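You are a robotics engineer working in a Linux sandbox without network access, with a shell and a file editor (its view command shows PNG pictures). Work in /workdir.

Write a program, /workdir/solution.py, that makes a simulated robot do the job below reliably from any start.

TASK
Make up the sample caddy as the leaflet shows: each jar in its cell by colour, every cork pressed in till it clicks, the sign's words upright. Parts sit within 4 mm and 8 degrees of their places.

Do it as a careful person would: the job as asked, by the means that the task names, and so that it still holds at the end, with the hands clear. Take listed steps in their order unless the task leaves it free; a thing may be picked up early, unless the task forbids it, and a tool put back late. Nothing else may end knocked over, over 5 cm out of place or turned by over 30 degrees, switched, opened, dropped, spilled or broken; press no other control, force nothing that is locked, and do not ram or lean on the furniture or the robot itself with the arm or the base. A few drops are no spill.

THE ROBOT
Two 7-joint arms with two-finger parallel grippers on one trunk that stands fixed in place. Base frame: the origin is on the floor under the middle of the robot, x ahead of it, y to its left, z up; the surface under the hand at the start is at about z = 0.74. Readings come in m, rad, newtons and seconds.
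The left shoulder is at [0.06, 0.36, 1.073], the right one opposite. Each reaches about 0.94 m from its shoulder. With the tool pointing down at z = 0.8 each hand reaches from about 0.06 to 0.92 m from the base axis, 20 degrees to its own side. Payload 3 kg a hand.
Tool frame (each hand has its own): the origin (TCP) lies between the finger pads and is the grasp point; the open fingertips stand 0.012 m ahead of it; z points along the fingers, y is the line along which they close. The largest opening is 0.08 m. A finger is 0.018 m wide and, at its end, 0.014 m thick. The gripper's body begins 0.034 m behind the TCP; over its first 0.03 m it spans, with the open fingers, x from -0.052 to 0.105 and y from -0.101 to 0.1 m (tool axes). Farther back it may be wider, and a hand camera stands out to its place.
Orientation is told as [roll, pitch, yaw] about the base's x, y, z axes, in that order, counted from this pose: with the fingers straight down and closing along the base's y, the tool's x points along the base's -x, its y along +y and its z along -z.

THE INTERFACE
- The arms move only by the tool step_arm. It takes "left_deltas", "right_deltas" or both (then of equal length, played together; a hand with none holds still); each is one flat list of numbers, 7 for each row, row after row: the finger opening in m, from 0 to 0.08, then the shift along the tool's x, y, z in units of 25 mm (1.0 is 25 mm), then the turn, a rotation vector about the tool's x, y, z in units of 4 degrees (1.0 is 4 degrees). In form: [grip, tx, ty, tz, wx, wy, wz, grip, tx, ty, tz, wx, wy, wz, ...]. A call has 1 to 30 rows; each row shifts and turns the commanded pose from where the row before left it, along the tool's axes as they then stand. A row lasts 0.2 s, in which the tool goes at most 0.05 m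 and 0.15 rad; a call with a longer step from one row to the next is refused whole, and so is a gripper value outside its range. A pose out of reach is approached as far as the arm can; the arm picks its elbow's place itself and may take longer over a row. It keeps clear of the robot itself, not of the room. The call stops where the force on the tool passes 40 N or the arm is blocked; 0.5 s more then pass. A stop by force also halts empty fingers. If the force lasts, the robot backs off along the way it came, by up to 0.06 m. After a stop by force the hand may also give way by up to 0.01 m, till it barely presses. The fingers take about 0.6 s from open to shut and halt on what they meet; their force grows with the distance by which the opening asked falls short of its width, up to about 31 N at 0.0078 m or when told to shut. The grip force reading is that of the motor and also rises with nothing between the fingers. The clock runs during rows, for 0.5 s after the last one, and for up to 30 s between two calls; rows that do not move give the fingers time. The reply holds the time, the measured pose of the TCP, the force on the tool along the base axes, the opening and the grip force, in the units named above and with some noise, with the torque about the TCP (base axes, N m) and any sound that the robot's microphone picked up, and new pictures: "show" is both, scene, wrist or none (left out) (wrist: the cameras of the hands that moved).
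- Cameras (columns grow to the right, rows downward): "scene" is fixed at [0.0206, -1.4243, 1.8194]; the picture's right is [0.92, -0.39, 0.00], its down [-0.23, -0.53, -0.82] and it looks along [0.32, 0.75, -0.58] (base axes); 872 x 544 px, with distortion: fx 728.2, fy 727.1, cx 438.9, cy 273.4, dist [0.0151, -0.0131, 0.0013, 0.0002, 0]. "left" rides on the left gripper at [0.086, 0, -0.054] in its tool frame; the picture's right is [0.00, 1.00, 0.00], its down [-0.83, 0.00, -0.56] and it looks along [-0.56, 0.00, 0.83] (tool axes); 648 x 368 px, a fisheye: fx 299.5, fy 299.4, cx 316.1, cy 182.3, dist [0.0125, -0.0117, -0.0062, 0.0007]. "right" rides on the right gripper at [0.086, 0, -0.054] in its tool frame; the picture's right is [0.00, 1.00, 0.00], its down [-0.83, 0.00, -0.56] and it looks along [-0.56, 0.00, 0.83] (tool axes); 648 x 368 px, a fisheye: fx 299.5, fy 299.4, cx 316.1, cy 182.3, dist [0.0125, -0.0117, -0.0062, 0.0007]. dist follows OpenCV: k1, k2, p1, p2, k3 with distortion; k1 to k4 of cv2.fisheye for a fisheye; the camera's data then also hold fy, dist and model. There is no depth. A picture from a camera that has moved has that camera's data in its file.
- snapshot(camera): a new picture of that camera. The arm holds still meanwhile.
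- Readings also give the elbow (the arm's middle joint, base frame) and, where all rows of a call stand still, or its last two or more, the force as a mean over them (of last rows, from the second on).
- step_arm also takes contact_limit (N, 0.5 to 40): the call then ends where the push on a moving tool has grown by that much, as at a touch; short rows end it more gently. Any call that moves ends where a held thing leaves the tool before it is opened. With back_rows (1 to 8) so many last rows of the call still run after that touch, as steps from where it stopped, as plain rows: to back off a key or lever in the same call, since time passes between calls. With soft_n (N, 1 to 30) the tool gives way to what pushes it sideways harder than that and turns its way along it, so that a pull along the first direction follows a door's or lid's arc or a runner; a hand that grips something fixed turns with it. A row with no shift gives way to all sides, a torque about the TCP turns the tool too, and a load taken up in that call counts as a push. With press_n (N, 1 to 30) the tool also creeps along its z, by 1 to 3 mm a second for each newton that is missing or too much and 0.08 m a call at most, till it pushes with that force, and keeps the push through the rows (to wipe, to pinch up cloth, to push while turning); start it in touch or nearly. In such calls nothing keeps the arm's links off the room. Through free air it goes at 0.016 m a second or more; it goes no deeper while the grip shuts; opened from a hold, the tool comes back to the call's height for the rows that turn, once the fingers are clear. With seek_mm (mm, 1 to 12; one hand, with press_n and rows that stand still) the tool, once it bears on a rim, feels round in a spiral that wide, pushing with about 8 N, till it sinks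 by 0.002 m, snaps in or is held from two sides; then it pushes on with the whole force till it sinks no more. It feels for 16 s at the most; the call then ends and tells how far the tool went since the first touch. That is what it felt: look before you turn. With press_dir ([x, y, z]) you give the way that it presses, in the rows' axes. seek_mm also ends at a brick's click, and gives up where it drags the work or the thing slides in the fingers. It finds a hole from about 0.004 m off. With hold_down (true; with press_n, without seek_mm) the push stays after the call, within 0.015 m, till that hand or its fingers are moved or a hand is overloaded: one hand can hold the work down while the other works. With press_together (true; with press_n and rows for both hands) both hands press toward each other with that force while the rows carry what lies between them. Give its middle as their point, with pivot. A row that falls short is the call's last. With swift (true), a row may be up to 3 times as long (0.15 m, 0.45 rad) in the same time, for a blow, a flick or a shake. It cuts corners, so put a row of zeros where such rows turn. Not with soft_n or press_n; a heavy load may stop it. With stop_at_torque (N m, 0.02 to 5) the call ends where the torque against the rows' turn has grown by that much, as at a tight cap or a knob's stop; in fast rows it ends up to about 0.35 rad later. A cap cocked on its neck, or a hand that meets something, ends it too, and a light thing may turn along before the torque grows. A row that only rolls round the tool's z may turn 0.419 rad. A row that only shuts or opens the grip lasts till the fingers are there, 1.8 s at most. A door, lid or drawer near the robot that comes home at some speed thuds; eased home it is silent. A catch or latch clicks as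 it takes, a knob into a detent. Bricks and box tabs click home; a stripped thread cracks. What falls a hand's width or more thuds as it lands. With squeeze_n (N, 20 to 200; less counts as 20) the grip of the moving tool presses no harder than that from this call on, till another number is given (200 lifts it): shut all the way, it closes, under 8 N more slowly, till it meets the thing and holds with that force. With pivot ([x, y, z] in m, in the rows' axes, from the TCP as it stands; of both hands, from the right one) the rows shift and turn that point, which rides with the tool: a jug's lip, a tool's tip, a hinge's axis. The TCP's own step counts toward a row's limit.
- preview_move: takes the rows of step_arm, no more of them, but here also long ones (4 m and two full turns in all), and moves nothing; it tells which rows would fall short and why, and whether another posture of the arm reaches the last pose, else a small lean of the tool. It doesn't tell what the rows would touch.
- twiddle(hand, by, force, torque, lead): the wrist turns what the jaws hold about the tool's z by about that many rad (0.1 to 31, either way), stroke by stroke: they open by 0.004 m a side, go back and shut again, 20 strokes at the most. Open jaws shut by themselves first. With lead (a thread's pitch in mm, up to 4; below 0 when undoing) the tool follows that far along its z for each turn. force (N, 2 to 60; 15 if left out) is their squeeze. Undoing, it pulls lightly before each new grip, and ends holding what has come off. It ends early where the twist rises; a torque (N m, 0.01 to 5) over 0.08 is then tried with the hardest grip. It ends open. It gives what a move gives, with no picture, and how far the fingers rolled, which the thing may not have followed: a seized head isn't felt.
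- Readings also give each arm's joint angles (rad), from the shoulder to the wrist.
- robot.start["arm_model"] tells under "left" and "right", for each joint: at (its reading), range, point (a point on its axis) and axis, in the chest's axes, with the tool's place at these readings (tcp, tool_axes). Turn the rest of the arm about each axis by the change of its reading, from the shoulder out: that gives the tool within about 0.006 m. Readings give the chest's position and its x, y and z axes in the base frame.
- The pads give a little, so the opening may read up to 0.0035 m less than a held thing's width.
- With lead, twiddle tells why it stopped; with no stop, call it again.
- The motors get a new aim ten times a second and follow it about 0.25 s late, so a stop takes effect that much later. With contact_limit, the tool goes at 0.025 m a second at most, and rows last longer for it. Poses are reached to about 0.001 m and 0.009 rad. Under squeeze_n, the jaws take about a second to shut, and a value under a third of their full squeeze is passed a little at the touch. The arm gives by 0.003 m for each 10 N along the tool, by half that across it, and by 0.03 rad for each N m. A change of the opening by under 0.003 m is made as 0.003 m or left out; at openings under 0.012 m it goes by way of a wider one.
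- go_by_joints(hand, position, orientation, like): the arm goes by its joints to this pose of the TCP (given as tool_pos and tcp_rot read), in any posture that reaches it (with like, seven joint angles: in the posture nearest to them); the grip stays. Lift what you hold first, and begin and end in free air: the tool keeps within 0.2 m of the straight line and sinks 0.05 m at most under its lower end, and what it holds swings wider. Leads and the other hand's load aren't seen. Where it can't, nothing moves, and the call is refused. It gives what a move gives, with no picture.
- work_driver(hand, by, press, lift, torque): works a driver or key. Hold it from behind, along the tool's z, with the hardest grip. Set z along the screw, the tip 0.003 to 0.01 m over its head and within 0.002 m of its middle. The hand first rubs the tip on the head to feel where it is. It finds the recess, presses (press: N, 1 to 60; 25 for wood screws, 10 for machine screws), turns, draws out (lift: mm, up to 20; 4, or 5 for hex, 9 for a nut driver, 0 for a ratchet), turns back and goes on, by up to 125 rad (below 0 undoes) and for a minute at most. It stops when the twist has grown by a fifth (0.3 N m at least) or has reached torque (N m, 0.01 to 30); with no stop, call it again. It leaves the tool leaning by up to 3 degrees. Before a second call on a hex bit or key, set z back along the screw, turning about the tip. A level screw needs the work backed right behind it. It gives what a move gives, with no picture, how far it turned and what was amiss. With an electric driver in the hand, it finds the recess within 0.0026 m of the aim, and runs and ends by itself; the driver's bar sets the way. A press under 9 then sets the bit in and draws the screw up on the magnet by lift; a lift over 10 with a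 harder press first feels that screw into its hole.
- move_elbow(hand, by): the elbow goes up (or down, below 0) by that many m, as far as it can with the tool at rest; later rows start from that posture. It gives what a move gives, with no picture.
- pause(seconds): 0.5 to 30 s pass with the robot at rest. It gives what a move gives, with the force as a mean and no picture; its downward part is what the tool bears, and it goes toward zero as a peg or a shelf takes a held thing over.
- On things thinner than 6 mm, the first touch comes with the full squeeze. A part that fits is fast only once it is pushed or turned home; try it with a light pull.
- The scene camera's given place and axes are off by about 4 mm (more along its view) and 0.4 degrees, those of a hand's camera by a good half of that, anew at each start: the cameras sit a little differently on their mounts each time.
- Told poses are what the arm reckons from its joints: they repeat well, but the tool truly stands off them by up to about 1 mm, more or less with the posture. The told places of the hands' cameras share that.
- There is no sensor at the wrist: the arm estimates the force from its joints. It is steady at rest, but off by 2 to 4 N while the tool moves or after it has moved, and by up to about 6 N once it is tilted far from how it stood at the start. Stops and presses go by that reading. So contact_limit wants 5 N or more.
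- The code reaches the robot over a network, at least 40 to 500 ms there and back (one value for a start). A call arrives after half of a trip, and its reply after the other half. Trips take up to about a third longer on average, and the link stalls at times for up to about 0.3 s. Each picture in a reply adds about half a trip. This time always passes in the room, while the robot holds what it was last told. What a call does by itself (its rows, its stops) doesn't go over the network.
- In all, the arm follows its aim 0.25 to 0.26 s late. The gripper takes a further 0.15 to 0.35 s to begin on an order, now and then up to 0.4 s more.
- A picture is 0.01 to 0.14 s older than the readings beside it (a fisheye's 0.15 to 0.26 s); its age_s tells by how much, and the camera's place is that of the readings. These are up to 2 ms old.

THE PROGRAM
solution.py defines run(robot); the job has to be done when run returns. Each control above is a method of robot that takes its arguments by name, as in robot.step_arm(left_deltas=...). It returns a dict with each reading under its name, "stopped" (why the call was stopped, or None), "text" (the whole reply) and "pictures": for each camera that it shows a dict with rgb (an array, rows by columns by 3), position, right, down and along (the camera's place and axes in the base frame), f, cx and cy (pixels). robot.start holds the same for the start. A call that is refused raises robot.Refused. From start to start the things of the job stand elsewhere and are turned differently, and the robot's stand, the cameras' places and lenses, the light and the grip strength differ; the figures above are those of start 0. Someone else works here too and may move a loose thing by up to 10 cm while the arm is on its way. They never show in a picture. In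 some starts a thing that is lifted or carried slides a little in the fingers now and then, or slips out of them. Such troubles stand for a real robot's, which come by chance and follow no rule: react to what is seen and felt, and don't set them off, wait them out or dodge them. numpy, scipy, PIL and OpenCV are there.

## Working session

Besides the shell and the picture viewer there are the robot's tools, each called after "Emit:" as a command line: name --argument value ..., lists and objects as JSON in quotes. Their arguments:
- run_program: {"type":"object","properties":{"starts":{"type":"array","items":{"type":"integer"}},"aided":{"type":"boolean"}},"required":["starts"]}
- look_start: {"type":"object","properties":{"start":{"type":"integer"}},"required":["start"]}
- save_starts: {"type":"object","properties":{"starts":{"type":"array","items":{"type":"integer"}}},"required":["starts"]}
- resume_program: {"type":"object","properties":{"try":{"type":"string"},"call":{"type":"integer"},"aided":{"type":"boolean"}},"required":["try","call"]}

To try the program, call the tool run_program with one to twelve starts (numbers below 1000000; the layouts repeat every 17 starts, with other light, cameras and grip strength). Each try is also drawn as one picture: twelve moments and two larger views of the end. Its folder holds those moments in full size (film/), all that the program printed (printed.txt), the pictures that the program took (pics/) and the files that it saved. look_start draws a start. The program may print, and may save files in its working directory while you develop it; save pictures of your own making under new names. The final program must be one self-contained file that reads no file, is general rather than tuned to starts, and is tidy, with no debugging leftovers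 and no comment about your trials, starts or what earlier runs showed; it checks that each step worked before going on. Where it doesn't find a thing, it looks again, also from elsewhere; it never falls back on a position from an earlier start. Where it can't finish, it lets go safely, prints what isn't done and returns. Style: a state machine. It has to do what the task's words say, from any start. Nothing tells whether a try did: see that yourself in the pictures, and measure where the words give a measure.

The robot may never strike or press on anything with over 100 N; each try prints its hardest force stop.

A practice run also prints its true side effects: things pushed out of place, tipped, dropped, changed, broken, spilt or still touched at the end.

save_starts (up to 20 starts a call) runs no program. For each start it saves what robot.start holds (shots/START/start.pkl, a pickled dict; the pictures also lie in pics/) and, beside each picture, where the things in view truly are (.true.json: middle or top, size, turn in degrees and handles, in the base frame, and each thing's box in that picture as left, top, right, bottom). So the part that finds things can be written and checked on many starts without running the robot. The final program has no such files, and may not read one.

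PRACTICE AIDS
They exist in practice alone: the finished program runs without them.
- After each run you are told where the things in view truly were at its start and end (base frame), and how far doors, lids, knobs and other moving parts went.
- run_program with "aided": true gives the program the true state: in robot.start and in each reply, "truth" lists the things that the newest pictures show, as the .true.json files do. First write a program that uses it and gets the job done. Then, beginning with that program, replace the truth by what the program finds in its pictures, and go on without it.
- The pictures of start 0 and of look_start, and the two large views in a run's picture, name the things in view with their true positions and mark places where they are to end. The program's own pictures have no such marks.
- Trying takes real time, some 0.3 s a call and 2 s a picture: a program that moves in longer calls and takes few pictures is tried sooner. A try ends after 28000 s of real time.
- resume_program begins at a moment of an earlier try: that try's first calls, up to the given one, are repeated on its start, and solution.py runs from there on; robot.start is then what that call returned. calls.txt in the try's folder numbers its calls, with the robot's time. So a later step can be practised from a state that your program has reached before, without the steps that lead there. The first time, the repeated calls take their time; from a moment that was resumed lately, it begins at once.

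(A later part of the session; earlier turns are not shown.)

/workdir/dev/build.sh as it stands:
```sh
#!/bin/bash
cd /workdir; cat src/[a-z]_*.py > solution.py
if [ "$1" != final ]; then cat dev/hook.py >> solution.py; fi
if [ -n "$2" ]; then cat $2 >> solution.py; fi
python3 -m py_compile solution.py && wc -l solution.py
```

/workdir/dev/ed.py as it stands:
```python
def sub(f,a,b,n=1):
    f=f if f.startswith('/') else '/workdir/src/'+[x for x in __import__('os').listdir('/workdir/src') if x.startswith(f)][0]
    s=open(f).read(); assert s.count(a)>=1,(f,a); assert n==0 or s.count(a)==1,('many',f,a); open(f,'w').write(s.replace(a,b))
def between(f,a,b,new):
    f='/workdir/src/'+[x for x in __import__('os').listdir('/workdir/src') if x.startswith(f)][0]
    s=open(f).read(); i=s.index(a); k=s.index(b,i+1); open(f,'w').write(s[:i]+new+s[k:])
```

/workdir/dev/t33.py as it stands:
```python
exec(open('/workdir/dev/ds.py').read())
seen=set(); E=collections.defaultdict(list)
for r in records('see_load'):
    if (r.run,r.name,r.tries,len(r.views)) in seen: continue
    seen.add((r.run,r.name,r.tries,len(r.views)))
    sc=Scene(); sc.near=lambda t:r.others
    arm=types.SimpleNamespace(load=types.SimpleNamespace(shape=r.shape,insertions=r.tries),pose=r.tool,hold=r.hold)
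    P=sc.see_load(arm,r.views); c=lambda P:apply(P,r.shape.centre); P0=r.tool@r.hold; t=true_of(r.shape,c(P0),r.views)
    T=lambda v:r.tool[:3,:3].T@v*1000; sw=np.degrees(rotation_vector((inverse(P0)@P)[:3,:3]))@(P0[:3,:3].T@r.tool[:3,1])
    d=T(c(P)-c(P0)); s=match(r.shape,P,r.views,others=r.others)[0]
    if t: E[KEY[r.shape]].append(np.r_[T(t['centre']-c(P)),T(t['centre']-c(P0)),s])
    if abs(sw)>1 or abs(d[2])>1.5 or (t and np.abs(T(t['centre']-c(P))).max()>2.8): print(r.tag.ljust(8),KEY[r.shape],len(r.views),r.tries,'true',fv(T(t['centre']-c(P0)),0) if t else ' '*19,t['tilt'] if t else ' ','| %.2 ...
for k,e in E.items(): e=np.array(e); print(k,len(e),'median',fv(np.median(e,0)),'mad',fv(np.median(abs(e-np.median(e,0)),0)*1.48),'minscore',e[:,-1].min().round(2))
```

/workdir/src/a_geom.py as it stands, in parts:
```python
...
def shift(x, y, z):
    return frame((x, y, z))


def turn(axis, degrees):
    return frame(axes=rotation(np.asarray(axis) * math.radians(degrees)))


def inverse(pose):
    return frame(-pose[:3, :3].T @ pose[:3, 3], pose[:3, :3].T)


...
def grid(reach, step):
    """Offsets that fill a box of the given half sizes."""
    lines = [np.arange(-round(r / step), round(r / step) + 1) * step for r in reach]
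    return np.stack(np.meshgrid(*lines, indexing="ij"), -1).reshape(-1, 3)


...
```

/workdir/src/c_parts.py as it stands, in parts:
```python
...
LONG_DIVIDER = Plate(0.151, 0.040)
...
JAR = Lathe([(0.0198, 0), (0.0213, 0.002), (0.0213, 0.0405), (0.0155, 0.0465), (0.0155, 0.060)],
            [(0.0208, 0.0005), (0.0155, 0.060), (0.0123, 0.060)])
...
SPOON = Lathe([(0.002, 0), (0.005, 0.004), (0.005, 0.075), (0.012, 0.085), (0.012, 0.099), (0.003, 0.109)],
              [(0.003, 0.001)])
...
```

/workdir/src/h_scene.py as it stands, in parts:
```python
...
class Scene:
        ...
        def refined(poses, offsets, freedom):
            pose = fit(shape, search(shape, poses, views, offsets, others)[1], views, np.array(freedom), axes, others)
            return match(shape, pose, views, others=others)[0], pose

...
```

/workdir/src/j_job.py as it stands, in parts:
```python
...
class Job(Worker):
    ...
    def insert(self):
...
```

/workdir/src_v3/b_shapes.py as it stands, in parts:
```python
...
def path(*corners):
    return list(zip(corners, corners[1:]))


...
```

```bash
cd /workdir; ls -lt /tmp/kin_*.txt | head -20; for f in $(ls -t /tmp/kin_*.txt | head -14); do echo $f $(tail -1 $f | cut -c1-60) trouble $(grep -c TROUBLE $f) unreach $(grep -c UNREACH $f) done $(grep -c "== check" $f); done; top -bn1 | head -12
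```

```text
-rw-r--r-- 1 agent agent 29353 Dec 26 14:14 /tmp/kin_014_start49.txt
-rw-r--r-- 1 agent agent 57764 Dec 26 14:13 /tmp/kin_014_start47.txt
-rw-r--r-- 1 agent agent 50901 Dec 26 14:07 /tmp/kin_013_start16.txt
-rw-r--r-- 1 agent agent 51946 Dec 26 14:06 /tmp/kin_014_start45.txt
-rw-r--r-- 1 agent agent 48821 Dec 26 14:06 /tmp/kin_014_start48.txt
-rw-r--r-- 1 agent agent 54793 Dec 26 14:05 /tmp/kin_014_start42.txt
-rw-r--r-- 1 agent agent 51218 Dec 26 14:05 /tmp/kin_014_start46.txt
-rw-r--r-- 1 agent agent 50589 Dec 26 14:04 /tmp/kin_011_start5.txt
-rw-r--r-- 1 agent agent 52517 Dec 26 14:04 /tmp/kin_011_start9.txt
-rw-r--r-- 1 agent agent 51968 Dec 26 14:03 /tmp/kin_014_start40.txt
-rw-r--r-- 1 agent agent 53170 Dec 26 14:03 /tmp/kin_014_start38.txt
-rw-r--r-- 1 agent agent 51944 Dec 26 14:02 /tmp/kin_013_start3.txt
-rw-r--r-- 1 agent agent 48552 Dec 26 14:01 /tmp/kin_013_start2.txt
-rw-r--r-- 1 agent agent 49907 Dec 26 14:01 /tmp/kin_014_start35.txt
-rw-r--r-- 1 agent agent 56483 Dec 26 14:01 /tmp/kin_014_start34.txt
-rw-r--r-- 1 agent agent 54600 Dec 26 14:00 /tmp/kin_014_start44.txt
-rw-r--r-- 1 agent agent 55407 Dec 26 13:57 /tmp/kin_014_start41.txt
-rw-r--r-- 1 agent agent 64247 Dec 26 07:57 /tmp/kin_011_start0.txt
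-rw-r--r-- 1 agent agent 52118 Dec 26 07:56 /tmp/kin_011_start16.txt
-rw-r--r-- 1 agent agent 50563 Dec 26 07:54 /tmp/kin_008_start3.txt
/tmp/kin_014_start49.txt [200 425.0 c36] round 0.58 [813.2 -24.3 756.8] tilt 61.8 trouble 0 unreach 0 done 9
/tmp/kin_014_start47.txt [363 836.0 c425] END trouble 11 unreach 0 done 16
/tmp/kin_013_start16.txt [341 695.6 c54] END trouble 0 unreach 0 done 17
/tmp/kin_014_start45.txt [352 715.0 c61] END trouble 0 unreach 0 done 17
/tmp/kin_014_start48.txt [322 655.5 c59] END trouble 0 unreach 0 done 17
/tmp/kin_014_start42.txt [378 773.2 c78] END trouble 0 unreach 0 done 17
/tmp/kin_014_start46.txt [345 702.4 c53] END trouble 0 unreach 0 done 17
/tmp/kin_011_start5.txt [341 690.4 c83] END trouble 0 unreach 0 done 17
/tmp/kin_011_start9.txt [360 731.3 c51] END trouble 0 unreach 0 done 17
/tmp/kin_014_start40.txt [352 713.1 c55] END trouble 0 unreach 0 done 17
/tmp/kin_014_start38.txt [367 749.0 c71] END trouble 0 unreach 0 done 17
/tmp/kin_013_start3.txt [355 714.4 c52] END trouble 0 unreach 0 done 17
/tmp/kin_013_start2.txt [326 659.2 c50] END trouble 0 unreach 0 done 17
/tmp/kin_014_start35.txt [336 689.9 c57] END trouble 0 unreach 0 done 17
top - 14:14:35 up  9:18,  0 users,  load average: 1.00, 1.16, 1.09
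Tasks: 83 total, 2 running, 81 sleep, 0 d-sleep, 0 stopped, 0 zombie
%Cpu(s): 52.4 us,  2.4 sy,  0.0 ni, 45.2 id,  0.0 wa,  0.0 hi,  0.0 si,  0.0 st 
MiB Mem :   3984.7 total,   3189.8 free,    694.2 used,    335.1 buff/cache     
MiB Swap:      0.0 total,      0.0 free,      0.0 used.   3290.5 avail Mem 

  PID USER      PR  NI    VIRT    RES    SHR S  %CPU  %MEM     TIME+ COMMAND
 6456 agent     20   0  712892 402712  58072 R  99.1   9.9  14:50.18 python3.13
    1 root      10 -10   66664  14460   9916 S   0.0   0.4   1:33.63 process_a+
    2 root      20   0       0      0      0 S   0.0   0.0   0:00.00 kthreadd
    3 root      20   0       0      0      0 S   0.0   0.0   0:00.00 pool_work+
    4 root       0 -20       0      0      0 I   0.0   0.0   0:00.00 kworker/R+
```

```bash
cd /workdir; cat /tmp/k2.txt; cat /tmp/k1.txt; grep -h "cramped\|way_for\|TROUBLE\|END" /tmp/kin_014_start34.txt /tmp/kin_014_start44.txt; grep -h "cramped\|way_for\|TROUBLE\|  cork 0\|corks found" /tmp/kin_014_start47.txt | head -20
```

```text
014_start44 [369 752.6 c68] END unreach 0 standups 2 swivels 2 makeway 1 done 17 troubles 0
014_start35 [336 689.9 c57] END unreach 0 standups 1 swivels 1 makeway 0 done 17 troubles 0
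013_start3 [355 714.4 c52] END unreach 0 standups 1 swivels 2 makeway 0 done 17 troubles 0
014_start40 [352 713.1 c55] END unreach 0 standups 2 swivels 3 makeway 0 done 17 troubles 0
011_start9 [360 731.3 c51] END unreach 0 standups 1 swivels 4 makeway 0 done 17 troubles 0
014_start46 [345 702.4 c53] END unreach 0 standups 0 swivels 2 makeway 0 done 17 troubles 0
014_start48 [322 655.5 c59] END unreach 0 standups 0 swivels 0 makeway 0 done 17 troubles 0
013_start16 [341 695.6 c54] END unreach 0 standups 0 swivels 1 makeway 0 done 17 troubles 0
[294 600.6 c58]   cramped None
[294 600.6 c65]   cramped lean 27>54 st 0.708 open 43 ends 1
[294 600.6 c65]   way_for_rack [-40.0 -120.0 0.0]
[303 620.2 c73]   cramped lean 27>54 st 0.708 open 43 ends 1
[305 625.8 c80]   cramped lean 27>54 st 0.708 open 43 ends 1
[386 802.2 c86] END
[263 530.8 c54]   cramped None
[263 530.8 c57]   cramped lean 58>46 st 0.709 open 41 ends 0
[263 530.8 c57]   way_for_rack [-100.0 0.0 0.0]
[272 548.8 c62]   cramped lean 58>46 st 0.709 open 41 ends 0
[369 752.6 c68] END
[193 419.1 c49]     cork 0.83 [489.3 183.6 741.0] tilt 0.0 yaw -0.0
[193 419.1 c49]     cork 0.82 [488.9 -28.9 739.4] tilt 0.0 yaw 0.0
[193 419.1 c49]     cork 0.74 [622.5 -318.9 747.3] tilt 0.0 yaw 0.0
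[193 419.1 c49]     cork 0.64 [869.1 -369.4 740.8] tilt 0.0 yaw 0.0
[193 419.1 c49]     cork 0.64 [620.5 -248.3 747.3] tilt 0.0 yaw 0.0
[193 419.1 c49]     cork 0.42 [829.2 -286.3 748.1] tilt 0.1 yaw 0.0
[193 419.1 c49] corks found 5
[280 579.3 c81]   cramped None
[280 579.3 c91]   cramped None
[280 579.3 c92] TROUBLE the cork of the purple jar is out of reach
[285 598.3 c114]   cramped None
[285 598.3 c124]   cramped None
[285 598.3 c124] TROUBLE the cork of the purple jar is out of reach
[290 617.3 c147]   cramped None
[290 617.3 c157]   cramped None
[290 617.3 c157] TROUBLE the cork of the purple jar is out of reach
[295 636.3 c180]   cramped None
[295 636.3 c190]   cramped None
[295 636.3 c191] TROUBLE the cork of the purple jar is out of reach
[300 655.3 c215]   cramped None
```

```bash
cd /workdir; cat > /tmp/e12.py <<'EOF'
import sys; sys.path.insert(0,'/workdir/dev')
from ed import *
between('h_','''        along = 0.002 if shape in''','''        return pose

''','''        two_sides = len(views) > 1
        along = 0.002 if two_sides or shape in (JAR, LONG_DIVIDER) else 0.0002
        score, pose = refined([tool @ arm.hold], grid((1.5 * along, 0.002, 0), 0.001) @ axes.T,
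                              (along, 0.001, 0.0006, 0.3, 0.3, 0.3))
        if part.insertions or shape is not SPOON:
            middle = tool @ shift(0, (inverse(tool) @ pose - arm.hold)[1, 3], 0)
            slides = (grid((0.010, 0, 0.012), 0.001) @ axes.T if two_sides else
                      np.outer(np.arange(-8 if part.insertions else 0, 14), -0.001 * Z))
            slid = refined([middle @ turn(Y, swing) @ arm.hold for swing in sorted(range(-24, 25, 2), key=abs)],
                           slides, (along, 0.001, 0.001, 0.3, 1, 0.3))
            if slid[0] > score + (0.06 if two_sides or part.insertions else 0.22):
                return slid[1]
''')
EOF
python3 /tmp/e12.py; sed -i "s/for r in records('see_load'):/for r in records('see_load',keep=lambda r:len(sys.argv)<2 or r['shape']==sys.argv[1]):/" dev/t33.py; python3 dev/t33.py SIGN; cat /tmp/k1.txt | tail -2; bash dev/build.sh dev; rm -rf src_v4; cp -r src src_v4
```

```text
sign 20 median [  0.4   0.0  -0.5   0.7   0.4  -1.0   0.8] mad [  0.9   0.9   0.4   0.6   0.4   0.6   0.1] minscore 0.63
2167 solution.py
```

Emit:
run_program --starts '[51,52,55,56,57,58,60,61,62,64,65,66]' --aided true

```text
start 51: the program ran to its end; ended at 970 s after 424 calls; force stops 0; side effects: none; picture: runs/015_start51/film.png
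truly, at the start (base frame, m): sample caddy middle [0.655, -0.043, 0.762], turned 12.0 degrees; long divider middle [0.791, -0.272, 0.768], turned -90.0 degrees; short divider middle [0.746, -0.272, 0.768], turned -90.0 degrees; short divider middle [0.701, -0.272, 0.768], turned -90.0 degrees; sample jar middle [0.624, 0.237, 0.778], turned -80.0 degrees; sample jar middle [0.709, 0.365, 0.778], turned 70.0 degrees; sample jar middle [0.61, 0.387, 0.778], turned -141.0 degrees; sample jar middle [0.736, 0.165, 0.778], turned -15.0 degrees; sample jar middle [0.535, 0.061, 0.761], turned 175.0 degrees; sample jar middle [0.751, 0.258, 0.778], turned -90.0 degrees; sample spoon middle [0.786, -0.422, 0.802], turned -90.0 degrees; header sign middle [0.836, -0.272, 0.805], turned -90.0 degrees; cork stopper middle [0.411, -0.384, 0.751], turned 25.0 degrees; cork stopper middle [0.894, -0.285, 0.756], turned 64.0 degrees; cork stopper middle [0.458, -0.023, 0.751], turned -99.0 degrees; cork stopper middle [0.819, -0.081, 0.751], turned 173.0 degrees
truly, at the end (base frame, m): sample caddy middle [0.41, -0.178, 0.762], turned -89.0 degrees; long divider middle [0.402, -0.161, 0.774], turned -89.0 degrees; short divider middle [0.402, -0.186, 0.774], turned -179.0 degrees; short divider middle [0.402, -0.137, 0.774], turned -179.0 degrees; sample jar middle [0.427, -0.113, 0.784], turned -79.0 degrees; sample jar middle [0.427, -0.159, 0.784], turned 70.0 degrees; sample jar middle [0.427, -0.21, 0.784], turned -137.0 degrees; sample jar middle [0.377, -0.111, 0.784], turned -16.0 degrees; sample jar middle [0.379, -0.161, 0.784], turned -102.0 degrees; sample jar middle [0.378, -0.212, 0.784], turned -89.0 degrees; sample spoon middle [0.403, -0.258, 0.808],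 turned -89.0 degrees; header sign middle [0.39, 0.386, 0.741], turned -60.0 degrees; cork stopper middle [0.427, -0.21, 0.816], turned 26.0 degrees; cork stopper middle [0.377, -0.111, 0.816], turned -103.0 degrees; cork stopper middle [0.427, -0.113, 0.816], turned -68.0 degrees; cork stopper middle [0.427, -0.159, 0.816], turned -155.0 degrees
Giving up: the sign is not found.
Not done: sign

start 52: the program ran to its end; ended at 972 s after 463 calls; force stops 0; side effects: none; picture: runs/015_start52/film.png
truly, at the start (base frame, m): sample caddy middle [0.742, 0.166, 0.762], turned -177.0 degrees; long divider middle [0.791, -0.122, 0.768], turned -90.0 degrees; short divider middle [0.746, -0.122, 0.768], turned -90.0 degrees; short divider middle [0.701, -0.122, 0.768], turned -90.0 degrees; sample jar middle [0.642, 0.433, 0.778], turned -96.0 degrees; sample jar middle [0.762, 0.548, 0.778], turned 139.0 degrees; sample jar middle [0.563, 0.452, 0.778], turned 89.0 degrees; sample jar middle [0.787, 0.329, 0.778], turned -117.0 degrees; sample jar middle [0.696, 0.297, 0.778], turned 157.0 degrees; sample jar middle [0.808, 0.435, 0.778], turned -173.0 degrees; sample spoon middle [0.786, -0.272, 0.802], turned -90.0 degrees; header sign middle [0.836, -0.122, 0.805], turned -90.0 degrees; cork stopper middle [0.525, 0.185, 0.751], turned 129.0 degrees; cork stopper middle [0.795, 0.056, 0.751], turned 59.0 degrees; cork stopper middle [0.656, -0.35, 0.756], turned 171.0 degrees; cork stopper middle [0.654, 0.041, 0.751], turned 127.0 degrees
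truly, at the end (base frame, m): sample caddy middle [0.409, 0.019, 0.762], turned -89.0 degrees; long divider middle [0.401, 0.035, 0.774], turned -89.0 degrees; short divider middle [0.402, 0.011, 0.774], turned -179.0 degrees; short divider middle [0.401, 0.06, 0.774], turned -179.0 degrees; sample jar middle [0.427, 0.086, 0.784], turned -96.0 degrees; sample jar middle [0.425, 0.036, 0.784], turned 139.0 degrees; sample jar middle [0.427, -0.013, 0.784], turned 90.0 degrees; sample jar middle [0.378, 0.085, 0.784], turned -118.0 degrees; sample jar middle [0.377, 0.035, 0.784], turned 157.0 degrees; sample jar middle [0.378, -0.013, 0.784], turned -172.0 degrees; sample spoon middle [0.402, -0.061, 0.808], turned -90.0 degrees; header sign middle [0.465, 0.036, 0.811], turned -89.0 degrees; cork stopper middle [0.425, 0.036, 0.816], turned 130.0 degrees; cork stopper middle [0.427, 0.086, 0.816], turned 10.0 degrees; cork stopper middle [0.377, 0.035, 0.816], turned -116.0 degrees; cork stopper middle [0.427, -0.013, 0.816], turned 128.0 degrees

start 55: the program ran to its end; ended at 744 s after 354 calls; force stops 0; side effects: none; picture: runs/015_start55/film.png
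truly, at the start (base frame, m): sample caddy middle [0.763, 0.049, 0.762], turned 167.0 degrees; long divider middle [0.841, -0.172, 0.768], turned -90.0 degrees; short divider middle [0.796, -0.172, 0.768], turned -90.0 degrees; short divider middle [0.751, -0.172, 0.768], turned -90.0 degrees; sample jar middle [0.634, 0.38, 0.778], turned -81.0 degrees; sample jar middle [0.809, 0.474, 0.778], turned 23.0 degrees; sample jar middle [0.727, 0.555, 0.761], turned 171.0 degrees; sample jar middle [0.801, 0.268, 0.778], turned -90.0 degrees; sample jar middle [0.594, 0.266, 0.778], turned -113.0 degrees; sample jar middle [0.821, 0.38, 0.778], turned 34.0 degrees; sample spoon middle [0.836, -0.322, 0.802], turned -90.0 degrees; header sign middle [0.886, -0.172, 0.805], turned -90.0 degrees; cork stopper middle [0.42, -0.154, 0.751], turned -174.0 degrees; cork stopper middle [0.551, -0.003, 0.751], turned 147.0 degrees; cork stopper middle [0.892, -0.368, 0.759], turned -153.0 degrees; cork stopper middle [0.655, -0.111, 0.759], turned 50.0 degrees
truly, at the end (base frame, m): sample caddy middle [0.41, 0.017, 0.762], turned -90.0 degrees; long divider middle [0.402, 0.033, 0.774], turned -90.0 degrees; short divider middle [0.402, 0.008, 0.774], turned -180.0 degrees; short divider middle [0.402, 0.058, 0.774], turned -180.0 degrees; sample jar middle [0.428, 0.084, 0.784], turned -81.0 degrees; sample jar middle [0.428, 0.034, 0.784], turned 22.0 degrees; sample jar middle [0.428, -0.016, 0.784], turned -108.0 degrees; sample jar middle [0.378, 0.082, 0.784], turned -89.0 degrees; sample jar middle [0.378, 0.035, 0.784], turned -113.0 degrees; sample jar middle [0.379, -0.016, 0.784], turned 34.0 degrees; sample spoon middle [0.402, -0.063, 0.808], turned -90.0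 degrees; header sign middle [0.465, 0.034, 0.811], turned -90.0 degrees; cork stopper middle [0.428, -0.016, 0.816], turned -174.0 degrees; cork stopper middle [0.428, 0.034, 0.816], turned 147.0 degrees; cork stopper middle [0.428, 0.084, 0.816], turned -166.0 degrees; cork stopper middle [0.379, -0.016, 0.816], turned 52.0 degrees

start 56: the program ran to its end; ended at 845 s after 379 calls; force stops 0; side effects: none; picture: runs/015_start56/film.png
truly, at the start (base frame, m): sample caddy middle [0.714, 0.015, 0.762], turned -33.0 degrees; long divider middle [0.791, -0.222, 0.768], turned -90.0 degrees; short divider middle [0.746, -0.222, 0.768], turned -90.0 degrees; short divider middle [0.701, -0.222, 0.768], turned -90.0 degrees; sample jar middle [0.598, 0.286, 0.778], turned -26.0 degrees; sample jar middle [0.741, 0.454, 0.778], turned 84.0 degrees; sample jar middle [0.624, 0.45, 0.778], turned 85.0 degrees; sample jar middle [0.8, 0.214, 0.778], turned -100.0 degrees; sample jar middle [0.625, 0.164, 0.778], turned 96.0 degrees; sample jar middle [0.801, 0.28, 0.778], turned 12.0 degrees; sample spoon middle [0.786, -0.372, 0.802], turned -90.0 degrees; header sign middle [0.836, -0.222, 0.805], turned -90.0 degrees; cork stopper middle [0.608, -0.293, 0.759], turned -142.0 degrees; cork stopper middle [0.626, -0.139, 0.759], turned -7.0 degrees; cork stopper middle [0.884, -0.381, 0.756], turned -93.0 degrees; cork stopper middle [0.512, -0.176, 0.751], turned 86.0 degrees
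truly, at the end (base frame, m): sample caddy middle [0.416, 0.018, 0.762], turned -90.0 degrees; long divider middle [0.408, 0.034, 0.774], turned -90.0 degrees; short divider middle [0.409, 0.01, 0.774], turned -180.0 degrees; short divider middle [0.409, 0.059, 0.774], turned -180.0 degrees; sample jar middle [0.433, 0.085, 0.784], turned -26.0 degrees; sample jar middle [0.434, 0.035, 0.784], turned 83.0 degrees; sample jar middle [0.432, -0.013, 0.784], turned 85.0 degrees; sample jar middle [0.385, 0.084, 0.784], turned -101.0 degrees; sample jar middle [0.384, 0.035, 0.784], turned 96.0 degrees; sample jar middle [0.384, -0.015, 0.784], turned 12.0 degrees; sample spoon middle [0.408, -0.062, 0.808], turned -90.0 degrees; header sign middle [0.472, 0.035, 0.811], turned -90.0 degrees; cork stopper middle [0.384, -0.015, 0.816], turned -140.0 degrees; cork stopper middle [0.433, 0.085, 0.816], turned -8.0 degrees; cork stopper middle [0.385, 0.084, 0.816], turned -111.0 degrees; cork stopper middle [0.432, -0.013, 0.816], turned 116.0 degrees

start 57: the program ran to its end; ended at 1732 s after 712 calls; force stops 4, the hardest at 52 N; side effects: none; picture: runs/015_start57/film.png
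truly, at the start (base frame, m): sample caddy middle [0.729, 0.013, 0.762], turned 171.0 degrees; long divider middle [0.791, -0.222, 0.768], turned -90.0 degrees; short divider middle [0.746, -0.222, 0.768], turned -90.0 degrees; short divider middle [0.701, -0.222, 0.768], turned -90.0 degrees; sample jar middle [0.611, 0.322, 0.778], turned 35.0 degrees; sample jar middle [0.796, 0.504, 0.761], turned -177.0 degrees; sample jar middle [0.665, 0.395, 0.778], turned -36.0 degrees; sample jar middle [0.758, 0.186, 0.778], turned -54.0 degrees; sample jar middle [0.663, 0.237, 0.778], turned 8.0 degrees; sample jar middle [0.818, 0.313, 0.778], turned 160.0 degrees; sample spoon middle [0.786, -0.372, 0.802], turned -90.0 degrees; header sign middle [0.836, -0.222, 0.805], turned -90.0 degrees; cork stopper middle [0.893, -0.421, 0.756], turned 111.0 degrees; cork stopper middle [0.578, -0.382, 0.759], turned -85.0 degrees; cork stopper middle [0.704, -0.344, 0.759], turned 79.0 degrees; cork stopper middle [0.567, 0.031, 0.751], turned -24.0 degrees
truly, at the end (base frame, m): sample caddy middle [0.407, 0.009, 0.762], turned -87.0 degrees; long divider middle [0.199, 0.122, 0.047], turned 124.0 degrees; short divider middle [0.4, 0.001, 0.774], turned -177.0 degrees; short divider middle [0.451, -0.27, 0.76], turned 180.0 degrees; sample jar middle [0.422, 0.074, 0.784], turned -96.0 degrees; sample jar middle [0.424, 0.025, 0.784], turned 128.0 degrees; sample jar middle [0.425, -0.022, 0.784], turned -53.0 degrees; sample jar middle [0.372, 0.072, 0.784], turned -51.0 degrees; sample jar middle [0.375, 0.024, 0.784], turned -35.0 degrees; sample jar middle [0.377, -0.023, 0.784], turned 118.0 degrees; sample spoon middle [0.785, -0.372, 0.802], turned -90.0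 degrees; header sign middle [0.387, 0.271, 0.741], turned -90.0 degrees; cork stopper middle [0.452, -0.204, 0.756], turned 121.0 degrees; cork stopper middle [0.375, 0.024, 0.816], turned -81.0 degrees; cork stopper middle [0.377, -0.023, 0.816], turned 84.0 degrees; cork stopper middle [0.424, 0.025, 0.816], turned -22.0 degrees
Giving up: the first short divider does not go in.
Giving up: the second short divider is not home.
Giving up: the cork of the red jar does not go in.
Not done: first short divider, second short divider, cork of the red jar, cork of the purple jar, spoon, sign

start 58: the program ran to its end; ended at 913 s after 397 calls; force stops 0; side effects: none; picture: runs/015_start58/film.png
truly, at the start (base frame, m): sample caddy middle [0.765, -0.029, 0.762], turned -109.0 degrees; long divider middle [0.841, -0.272, 0.768], turned -90.0 degrees; short divider middle [0.796, -0.272, 0.768], turned -90.0 degrees; short divider middle [0.751, -0.272, 0.768], turned -90.0 degrees; sample jar middle [0.639, 0.321, 0.778], turned 51.0 degrees; sample jar middle [0.859, 0.372, 0.778], turned 98.0 degrees; sample jar middle [0.667, 0.462, 0.77], turned 165.0 degrees; sample jar middle [0.785, 0.165, 0.778], turned -64.0 degrees; sample jar middle [0.64, 0.166, 0.778], turned 89.0 degrees; sample jar middle [0.801, 0.258, 0.778], turned -90.0 degrees; sample spoon middle [0.836, -0.422, 0.802], turned -90.0 degrees; header sign middle [0.886, -0.272, 0.805], turned -90.0 degrees; cork stopper middle [0.519, -0.346, 0.751], turned -130.0 degrees; cork stopper middle [0.541, -0.255, 0.751], turned 123.0 degrees; cork stopper middle [0.594, -0.11, 0.751], turned 93.0 degrees; cork stopper middle [0.847, -0.503, 0.751], turned -150.0 degrees
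truly, at the end (base frame, m): sample caddy middle [0.41, 0.018, 0.762], turned -90.0 degrees; long divider middle [0.402, 0.035, 0.774], turned -90.0 degrees; short divider middle [0.403, 0.01, 0.774], turned -179.0 degrees; short divider middle [0.402, 0.059, 0.774], turned -180.0 degrees; sample jar middle [0.428, 0.083, 0.784], turned 53.0 degrees; sample jar middle [0.427, 0.035, 0.784], turned 96.0 degrees; sample jar middle [0.427, -0.014, 0.784], turned 165.0 degrees; sample jar middle [0.378, 0.084, 0.784], turned -63.0 degrees; sample jar middle [0.379, 0.036, 0.784], turned 87.0 degrees; sample jar middle [0.377, -0.014, 0.784], turned -91.0 degrees; sample spoon middle [0.403, -0.061, 0.808], turned -90.0 degrees; header sign middle [0.465, 0.035, 0.811], turned -90.0 degrees; cork stopper middle [0.377, -0.014, 0.816], turned -160.0 degrees; cork stopper middle [0.379, 0.036, 0.816], turned 73.0 degrees; cork stopper middle [0.427, -0.014, 0.816], turned 93.0 degrees; cork stopper middle [0.427, 0.035, 0.816], turned -179.0 degrees

start 60: the program ran to its end; ended at 743 s after 363 calls; force stops 1, the hardest at 40 N; side effects: none; picture: runs/015_start60/film.png
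truly, at the start (base frame, m): sample caddy middle [0.746, -0.032, 0.762], turned -90.0 degrees; long divider middle [0.841, -0.272, 0.768], turned -90.0 degrees; short divider middle [0.796, -0.272, 0.768], turned -90.0 degrees; short divider middle [0.751, -0.272, 0.768], turned -90.0 degrees; sample jar middle [0.625, 0.254, 0.778], turned 167.0 degrees; sample jar middle [0.8, 0.399, 0.778], turned -17.0 degrees; sample jar middle [0.67, 0.467, 0.77], turned 172.0 degrees; sample jar middle [0.829, 0.146, 0.778], turned 63.0 degrees; sample jar middle [0.73, 0.165, 0.778], turned 111.0 degrees; sample jar middle [0.846, 0.242, 0.778], turned -138.0 degrees; sample spoon middle [0.836, -0.422, 0.802], turned -90.0 degrees; header sign middle [0.886, -0.272, 0.805], turned -90.0 degrees; cork stopper middle [0.673, -0.297, 0.759], turned -19.0 degrees; cork stopper middle [0.865, -0.044, 0.751], turned -156.0 degrees; cork stopper middle [0.562, -0.122, 0.751], turned -117.0 degrees; cork stopper middle [0.683, -0.533, 0.751], turned -9.0 degrees
truly, at the end (base frame, m): sample caddy middle [0.411, 0.018, 0.762], turned -89.0 degrees; long divider middle [0.404, 0.034, 0.774], turned -89.0 degrees; short divider middle [0.404, 0.009, 0.774], turned -179.0 degrees; short divider middle [0.403, 0.058, 0.774], turned -179.0 degrees; sample jar middle [0.427, 0.084, 0.784], turned 167.0 degrees; sample jar middle [0.428, 0.035, 0.784], turned -16.0 degrees; sample jar middle [0.429, -0.014, 0.784], turned 173.0 degrees; sample jar middle [0.378, 0.083, 0.784], turned 64.0 degrees; sample jar middle [0.379, 0.034, 0.784], turned 111.0 degrees; sample jar middle [0.379, -0.017, 0.784], turned -135.0 degrees; sample spoon middle [0.405, -0.063, 0.808], turned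 -90.0 degrees; header sign middle [0.466, 0.035, 0.811], turned -89.0 degrees; cork stopper middle [0.379, 0.034, 0.816], turned -18.0 degrees; cork stopper middle [0.428, 0.035, 0.816], turned 145.0 degrees; cork stopper middle [0.429, -0.014, 0.816], turned -116.0 degrees; cork stopper middle [0.427, 0.084, 0.816], turned -9.0 degrees

start 61: the program ran to its end; ended at 820 s after 386 calls; force stops 2, the hardest at 40 N; side effects: none; picture: runs/015_start61/film.png
truly, at the start (base frame, m): sample caddy middle [0.721, 0.005, 0.762], turned -98.0 degrees; long divider middle [0.791, -0.222, 0.768], turned -90.0 degrees; short divider middle [0.746, -0.222, 0.768], turned -90.0 degrees; short divider middle [0.701, -0.222, 0.768], turned -90.0 degrees; sample jar middle [0.58, 0.273, 0.778], turned -90.0 degrees; sample jar middle [0.771, 0.376, 0.778], turned 26.0 degrees; sample jar middle [0.587, 0.384, 0.778], turned -150.0 degrees; sample jar middle [0.777, 0.238, 0.778], turned 67.0 degrees; sample jar middle [0.609, 0.204, 0.778], turned 20.0 degrees; sample jar middle [0.751, 0.308, 0.778], turned -90.0 degrees; sample spoon middle [0.786, -0.372, 0.802], turned -90.0 degrees; header sign middle [0.836, -0.222, 0.805], turned -90.0 degrees; cork stopper middle [0.926, -0.236, 0.751], turned -51.0 degrees; cork stopper middle [0.775, -0.436, 0.755], turned -140.0 degrees; cork stopper middle [0.907, -0.324, 0.751], turned 38.0 degrees; cork stopper middle [0.729, -0.336, 0.759], turned -3.0 degrees
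truly, at the end (base frame, m): sample caddy middle [0.409, 0.019, 0.762], turned -89.0 degrees; long divider middle [0.401, 0.035, 0.774], turned -89.0 degrees; short divider middle [0.401, 0.01, 0.774], turned -179.0 degrees; short divider middle [0.401, 0.059, 0.774], turned -179.0 degrees; sample jar middle [0.426, 0.083, 0.784], turned -89.0 degrees; sample jar middle [0.426, 0.034, 0.784], turned 27.0 degrees; sample jar middle [0.426, -0.014, 0.784], turned -149.0 degrees; sample jar middle [0.376, 0.084, 0.784], turned 67.0 degrees; sample jar middle [0.378, 0.034, 0.784], turned 17.0 degrees; sample jar middle [0.376, -0.015, 0.784], turned -89.0 degrees; sample spoon middle [0.402, -0.061, 0.808], turned -89.0 degrees; header sign middle [0.465, 0.036, 0.811], turned -89.0 degrees; cork stopper middle [0.376, 0.084, 0.816], turned -158.0 degrees; cork stopper middle [0.378, 0.034, 0.816], turned -119.0 degrees; cork stopper middle [0.426, 0.034, 0.816], turned -11.0 degrees; cork stopper middle [0.376, -0.015, 0.816], turned 11.0 degrees

start 62: the program ran to its end; ended at 811 s after 369 calls; force stops 0; side effects: none; picture: runs/015_start62/film.png
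truly, at the start (base frame, m): sample caddy middle [0.709, 0.06, 0.762], turned -5.0 degrees; long divider middle [0.841, -0.222, 0.768], turned -90.0 degrees; short divider middle [0.796, -0.222, 0.768], turned -90.0 degrees; short divider middle [0.751, -0.222, 0.768], turned -90.0 degrees; sample jar middle [0.647, 0.377, 0.778], turned -122.0 degrees; sample jar middle [0.854, 0.44, 0.778], turned 133.0 degrees; sample jar middle [0.628, 0.472, 0.775], turned -163.0 degrees; sample jar middle [0.792, 0.18, 0.778], turned -97.0 degrees; sample jar middle [0.61, 0.277, 0.778], turned 101.0 degrees; sample jar middle [0.811, 0.31, 0.778], turned 83.0 degrees; sample spoon middle [0.836, -0.372, 0.802], turned -90.0 degrees; header sign middle [0.886, -0.222, 0.805], turned -90.0 degrees; cork stopper middle [0.771, -0.402, 0.759], turned 70.0 degrees; cork stopper middle [0.547, -0.224, 0.751], turned 116.0 degrees; cork stopper middle [0.794, -0.471, 0.751], turned -32.0 degrees; cork stopper middle [0.568, 0.123, 0.751], turned 167.0 degrees
truly, at the end (base frame, m): sample caddy middle [0.412, 0.018, 0.762], turned -89.0 degrees; long divider middle [0.404, 0.034, 0.774], turned -89.0 degrees; short divider middle [0.405, 0.009, 0.774], turned -179.0 degrees; short divider middle [0.405, 0.058, 0.774], turned -179.0 degrees; sample jar middle [0.429, 0.084, 0.784], turned -121.0 degrees; sample jar middle [0.43, 0.036, 0.784], turned 134.0 degrees; sample jar middle [0.431, -0.015, 0.784], turned -151.0 degrees; sample jar middle [0.38, 0.082, 0.784], turned -96.0 degrees; sample jar middle [0.38, 0.034, 0.784], turned 101.0 degrees; sample jar middle [0.379, -0.014, 0.784], turned 85.0 degrees; sample spoon middle [0.405, -0.063, 0.808], turned -90.0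 degrees; header sign middle [0.468, 0.034, 0.811], turned -89.0 degrees; cork stopper middle [0.429, 0.084, 0.816], turned 87.0 degrees; cork stopper middle [0.38, 0.034, 0.816], turned 76.0 degrees; cork stopper middle [0.43, 0.036, 0.816], turned -31.0 degrees; cork stopper middle [0.431, -0.015, 0.816], turned 168.0 degrees

start 64: the program ran to its end; ended at 1156 s after 377 calls; force stops 0; side effects: none; picture: runs/015_start64/film.png
truly, at the start (base frame, m): sample caddy middle [0.707, 0.112, 0.762], turned 49.0 degrees; long divider middle [0.791, -0.122, 0.768], turned -90.0 degrees; short divider middle [0.746, -0.122, 0.768], turned -90.0 degrees; short divider middle [0.701, -0.122, 0.768], turned -90.0 degrees; sample jar middle [0.532, 0.363, 0.778], turned -5.0 degrees; sample jar middle [0.751, 0.498, 0.778], turned -90.0 degrees; sample jar middle [0.554, 0.54, 0.778], turned 77.0 degrees; sample jar middle [0.762, 0.286, 0.778], turned -55.0 degrees; sample jar middle [0.688, 0.344, 0.778], turned -94.0 degrees; sample jar middle [0.749, 0.42, 0.778], turned 52.0 degrees; sample spoon middle [0.786, -0.272, 0.802], turned -90.0 degrees; header sign middle [0.836, -0.122, 0.805], turned -90.0 degrees; cork stopper middle [0.621, -0.246, 0.759], turned -17.0 degrees; cork stopper middle [0.623, -0.317, 0.759], turned -49.0 degrees; cork stopper middle [0.489, -0.026, 0.751], turned 119.0 degrees; cork stopper middle [0.488, 0.188, 0.751], turned -175.0 degrees
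truly, at the end (base frame, m): sample caddy middle [0.408, -0.179, 0.762], turned -90.0 degrees; long divider middle [0.401, -0.163, 0.774], turned -90.0 degrees; short divider middle [0.401, -0.187, 0.774], turned -179.0 degrees; short divider middle [0.4, -0.138, 0.774], turned -180.0 degrees; sample jar middle [0.426, -0.113, 0.784], turned -6.0 degrees; sample jar middle [0.426, -0.161, 0.784], turned -90.0 degrees; sample jar middle [0.425, -0.213, 0.784], turned 77.0 degrees; sample jar middle [0.375, -0.115, 0.784], turned -56.0 degrees; sample jar middle [0.378, -0.161, 0.784], turned -94.0 degrees; sample jar middle [0.378, -0.213, 0.784], turned 52.0 degrees; sample spoon middle [0.401, -0.259, 0.808], turned -89.0 degrees; header sign middle [0.464, -0.162, 0.811], turned -90.0 degrees; cork stopper middle [0.378, -0.213, 0.816], turned -16.0 degrees; cork stopper middle [0.426, -0.161, 0.816], turned -19.0 degrees; cork stopper middle [0.378, -0.161, 0.816], turned 122.0 degrees; cork stopper middle [0.425, -0.213, 0.816], turned -174.0 degrees
Giving up: the cork of the purple jar is out of reach.
Not done: cork of the purple jar

start 65: the program ran to its end; ended at 681 s after 326 calls; force stops 0; side effects: none; picture: runs/015_start65/film.png
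truly, at the start (base frame, m): sample caddy middle [0.735, 0.119, 0.762], turned -74.0 degrees; long divider middle [0.791, -0.122, 0.768], turned -90.0 degrees; short divider middle [0.746, -0.122, 0.768], turned -90.0 degrees; short divider middle [0.701, -0.122, 0.768], turned -90.0 degrees; sample jar middle [0.548, 0.415, 0.778], turned 167.0 degrees; sample jar middle [0.727, 0.493, 0.778], turned 133.0 degrees; sample jar middle [0.574, 0.504, 0.778], turned 24.0 degrees; sample jar middle [0.785, 0.311, 0.778], turned -143.0 degrees; sample jar middle [0.589, 0.089, 0.77], turned 135.0 degrees; sample jar middle [0.751, 0.408, 0.778], turned -90.0 degrees; sample spoon middle [0.786, -0.272, 0.802], turned -90.0 degrees; header sign middle [0.836, -0.122, 0.805], turned -90.0 degrees; cork stopper middle [0.717, -0.225, 0.759], turned 71.0 degrees; cork stopper middle [0.564, 0.023, 0.751], turned -74.0 degrees; cork stopper middle [0.783, -0.386, 0.751], turned 86.0 degrees; cork stopper middle [0.556, -0.371, 0.751], turned 4.0 degrees
truly, at the end (base frame, m): sample caddy middle [0.408, 0.119, 0.762], turned -90.0 degrees; long divider middle [0.401, 0.135, 0.774], turned -90.0 degrees; short divider middle [0.401, 0.11, 0.774], turned -180.0 degrees; short divider middle [0.401, 0.16, 0.774], turned -180.0 degrees; sample jar middle [0.426, 0.185, 0.784], turned 171.0 degrees; sample jar middle [0.426, 0.135, 0.784], turned 133.0 degrees; sample jar middle [0.427, 0.088, 0.784], turned 29.0 degrees; sample jar middle [0.378, 0.184, 0.784], turned -143.0 degrees; sample jar middle [0.375, 0.137, 0.784], turned 134.0 degrees; sample jar middle [0.376, 0.087, 0.784], turned -88.0 degrees; sample spoon middle [0.401, 0.039, 0.808], turned -89.0 degrees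; header sign middle [0.463, 0.136, 0.811], turned -90.0 degrees; cork stopper middle [0.378, 0.184, 0.816], turned 101.0 degrees; cork stopper middle [0.426, 0.135, 0.816], turned -74.0 degrees; cork stopper middle [0.376, 0.087, 0.816], turned 87.0 degrees; cork stopper middle [0.426, 0.185, 0.816], turned 5.0 degrees

start 66: the program ran to its end; ended at 787 s after 371 calls; force stops 0; side effects: none; picture: runs/015_start66/film.png
truly, at the start (base frame, m): sample caddy middle [0.746, 0.068, 0.762], turned -90.0 degrees; long divider middle [0.841, -0.172, 0.768], turned -90.0 degrees; short divider middle [0.796, -0.172, 0.768], turned -90.0 degrees; short divider middle [0.751, -0.172, 0.768], turned -90.0 degrees; sample jar middle [0.621, 0.423, 0.778], turned -155.0 degrees; sample jar middle [0.839, 0.47, 0.778], turned 104.0 degrees; sample jar middle [0.718, 0.476, 0.778], turned 52.0 degrees; sample jar middle [0.767, 0.216, 0.778], turned -52.0 degrees; sample jar middle [0.618, 0.228, 0.778], turned -40.0 degrees; sample jar middle [0.806, 0.387, 0.778], turned -91.0 degrees; sample spoon middle [0.836, -0.322, 0.802], turned -90.0 degrees; header sign middle [0.886, -0.172, 0.805], turned -90.0 degrees; cork stopper middle [0.776, -0.052, 0.756], turned -172.0 degrees; cork stopper middle [0.713, -0.156, 0.759], turned -113.0 degrees; cork stopper middle [0.583, 0.007, 0.751], turned -78.0 degrees; cork stopper middle [0.537, -0.077, 0.751], turned -80.0 degrees
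truly, at the end (base frame, m): sample caddy middle [0.412, 0.011, 0.762], turned -89.0 degrees; long divider middle [0.405, 0.027, 0.774], turned -89.0 degrees; short divider middle [0.405, 0.002, 0.774], turned -179.0 degrees; short divider middle [0.404, 0.051, 0.774], turned -179.0 degrees; sample jar middle [0.429, 0.076, 0.784], turned -154.0 degrees; sample jar middle [0.43, 0.028, 0.784], turned 105.0 degrees; sample jar middle [0.431, -0.023, 0.784], turned 53.0 degrees; sample jar middle [0.379, 0.077, 0.784], turned -53.0 degrees; sample jar middle [0.382, 0.026, 0.784], turned -39.0 degrees; sample jar middle [0.38, -0.024, 0.784], turned -91.0 degrees; sample spoon middle [0.406, -0.069, 0.808], turned -89.0 degrees; header sign middle [0.467, 0.028, 0.811], turned -89.0 degrees; cork stopper middle [0.379, 0.077, 0.816], turned 119.0 degrees; cork stopper middle [0.38, -0.024, 0.816], turned -120.0 degrees; cork stopper middle [0.431, -0.023, 0.816], turned -76.0 degrees; cork stopper middle [0.43, 0.028, 0.816], turned -50.0 degrees
```

```bash
cd /workdir; ls; ls runs | tail -30; wc -l src/*.py
```

```text
__pycache__
data
dev
mont.py
pics
runs
shots
solution.py
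src
src_v3
src_v4
start0
v
011_start9
012_start2
013_start1
013_start16
013_start2
013_start3
014_start34
014_start35
014_start38
014_start40
014_start41
014_start42
014_start44
014_start45
014_start46
014_start47
014_start48
014_start49
015_start51
015_start52
015_start55
015_start56
015_start57
015_start58
015_start60
015_start61
015_start62
015_start64
015_start65
015_start66
  110 src/a_geom.py
  146 src/b_shapes.py
  103 src/c_parts.py
  244 src/d_vision.py
  163 src/e_find.py
  309 src/f_arm.py
  107 src/g_plan.py
  153 src/h_scene.py
  394 src/i_worker.py
  376 src/j_job.py
 2105 total
```

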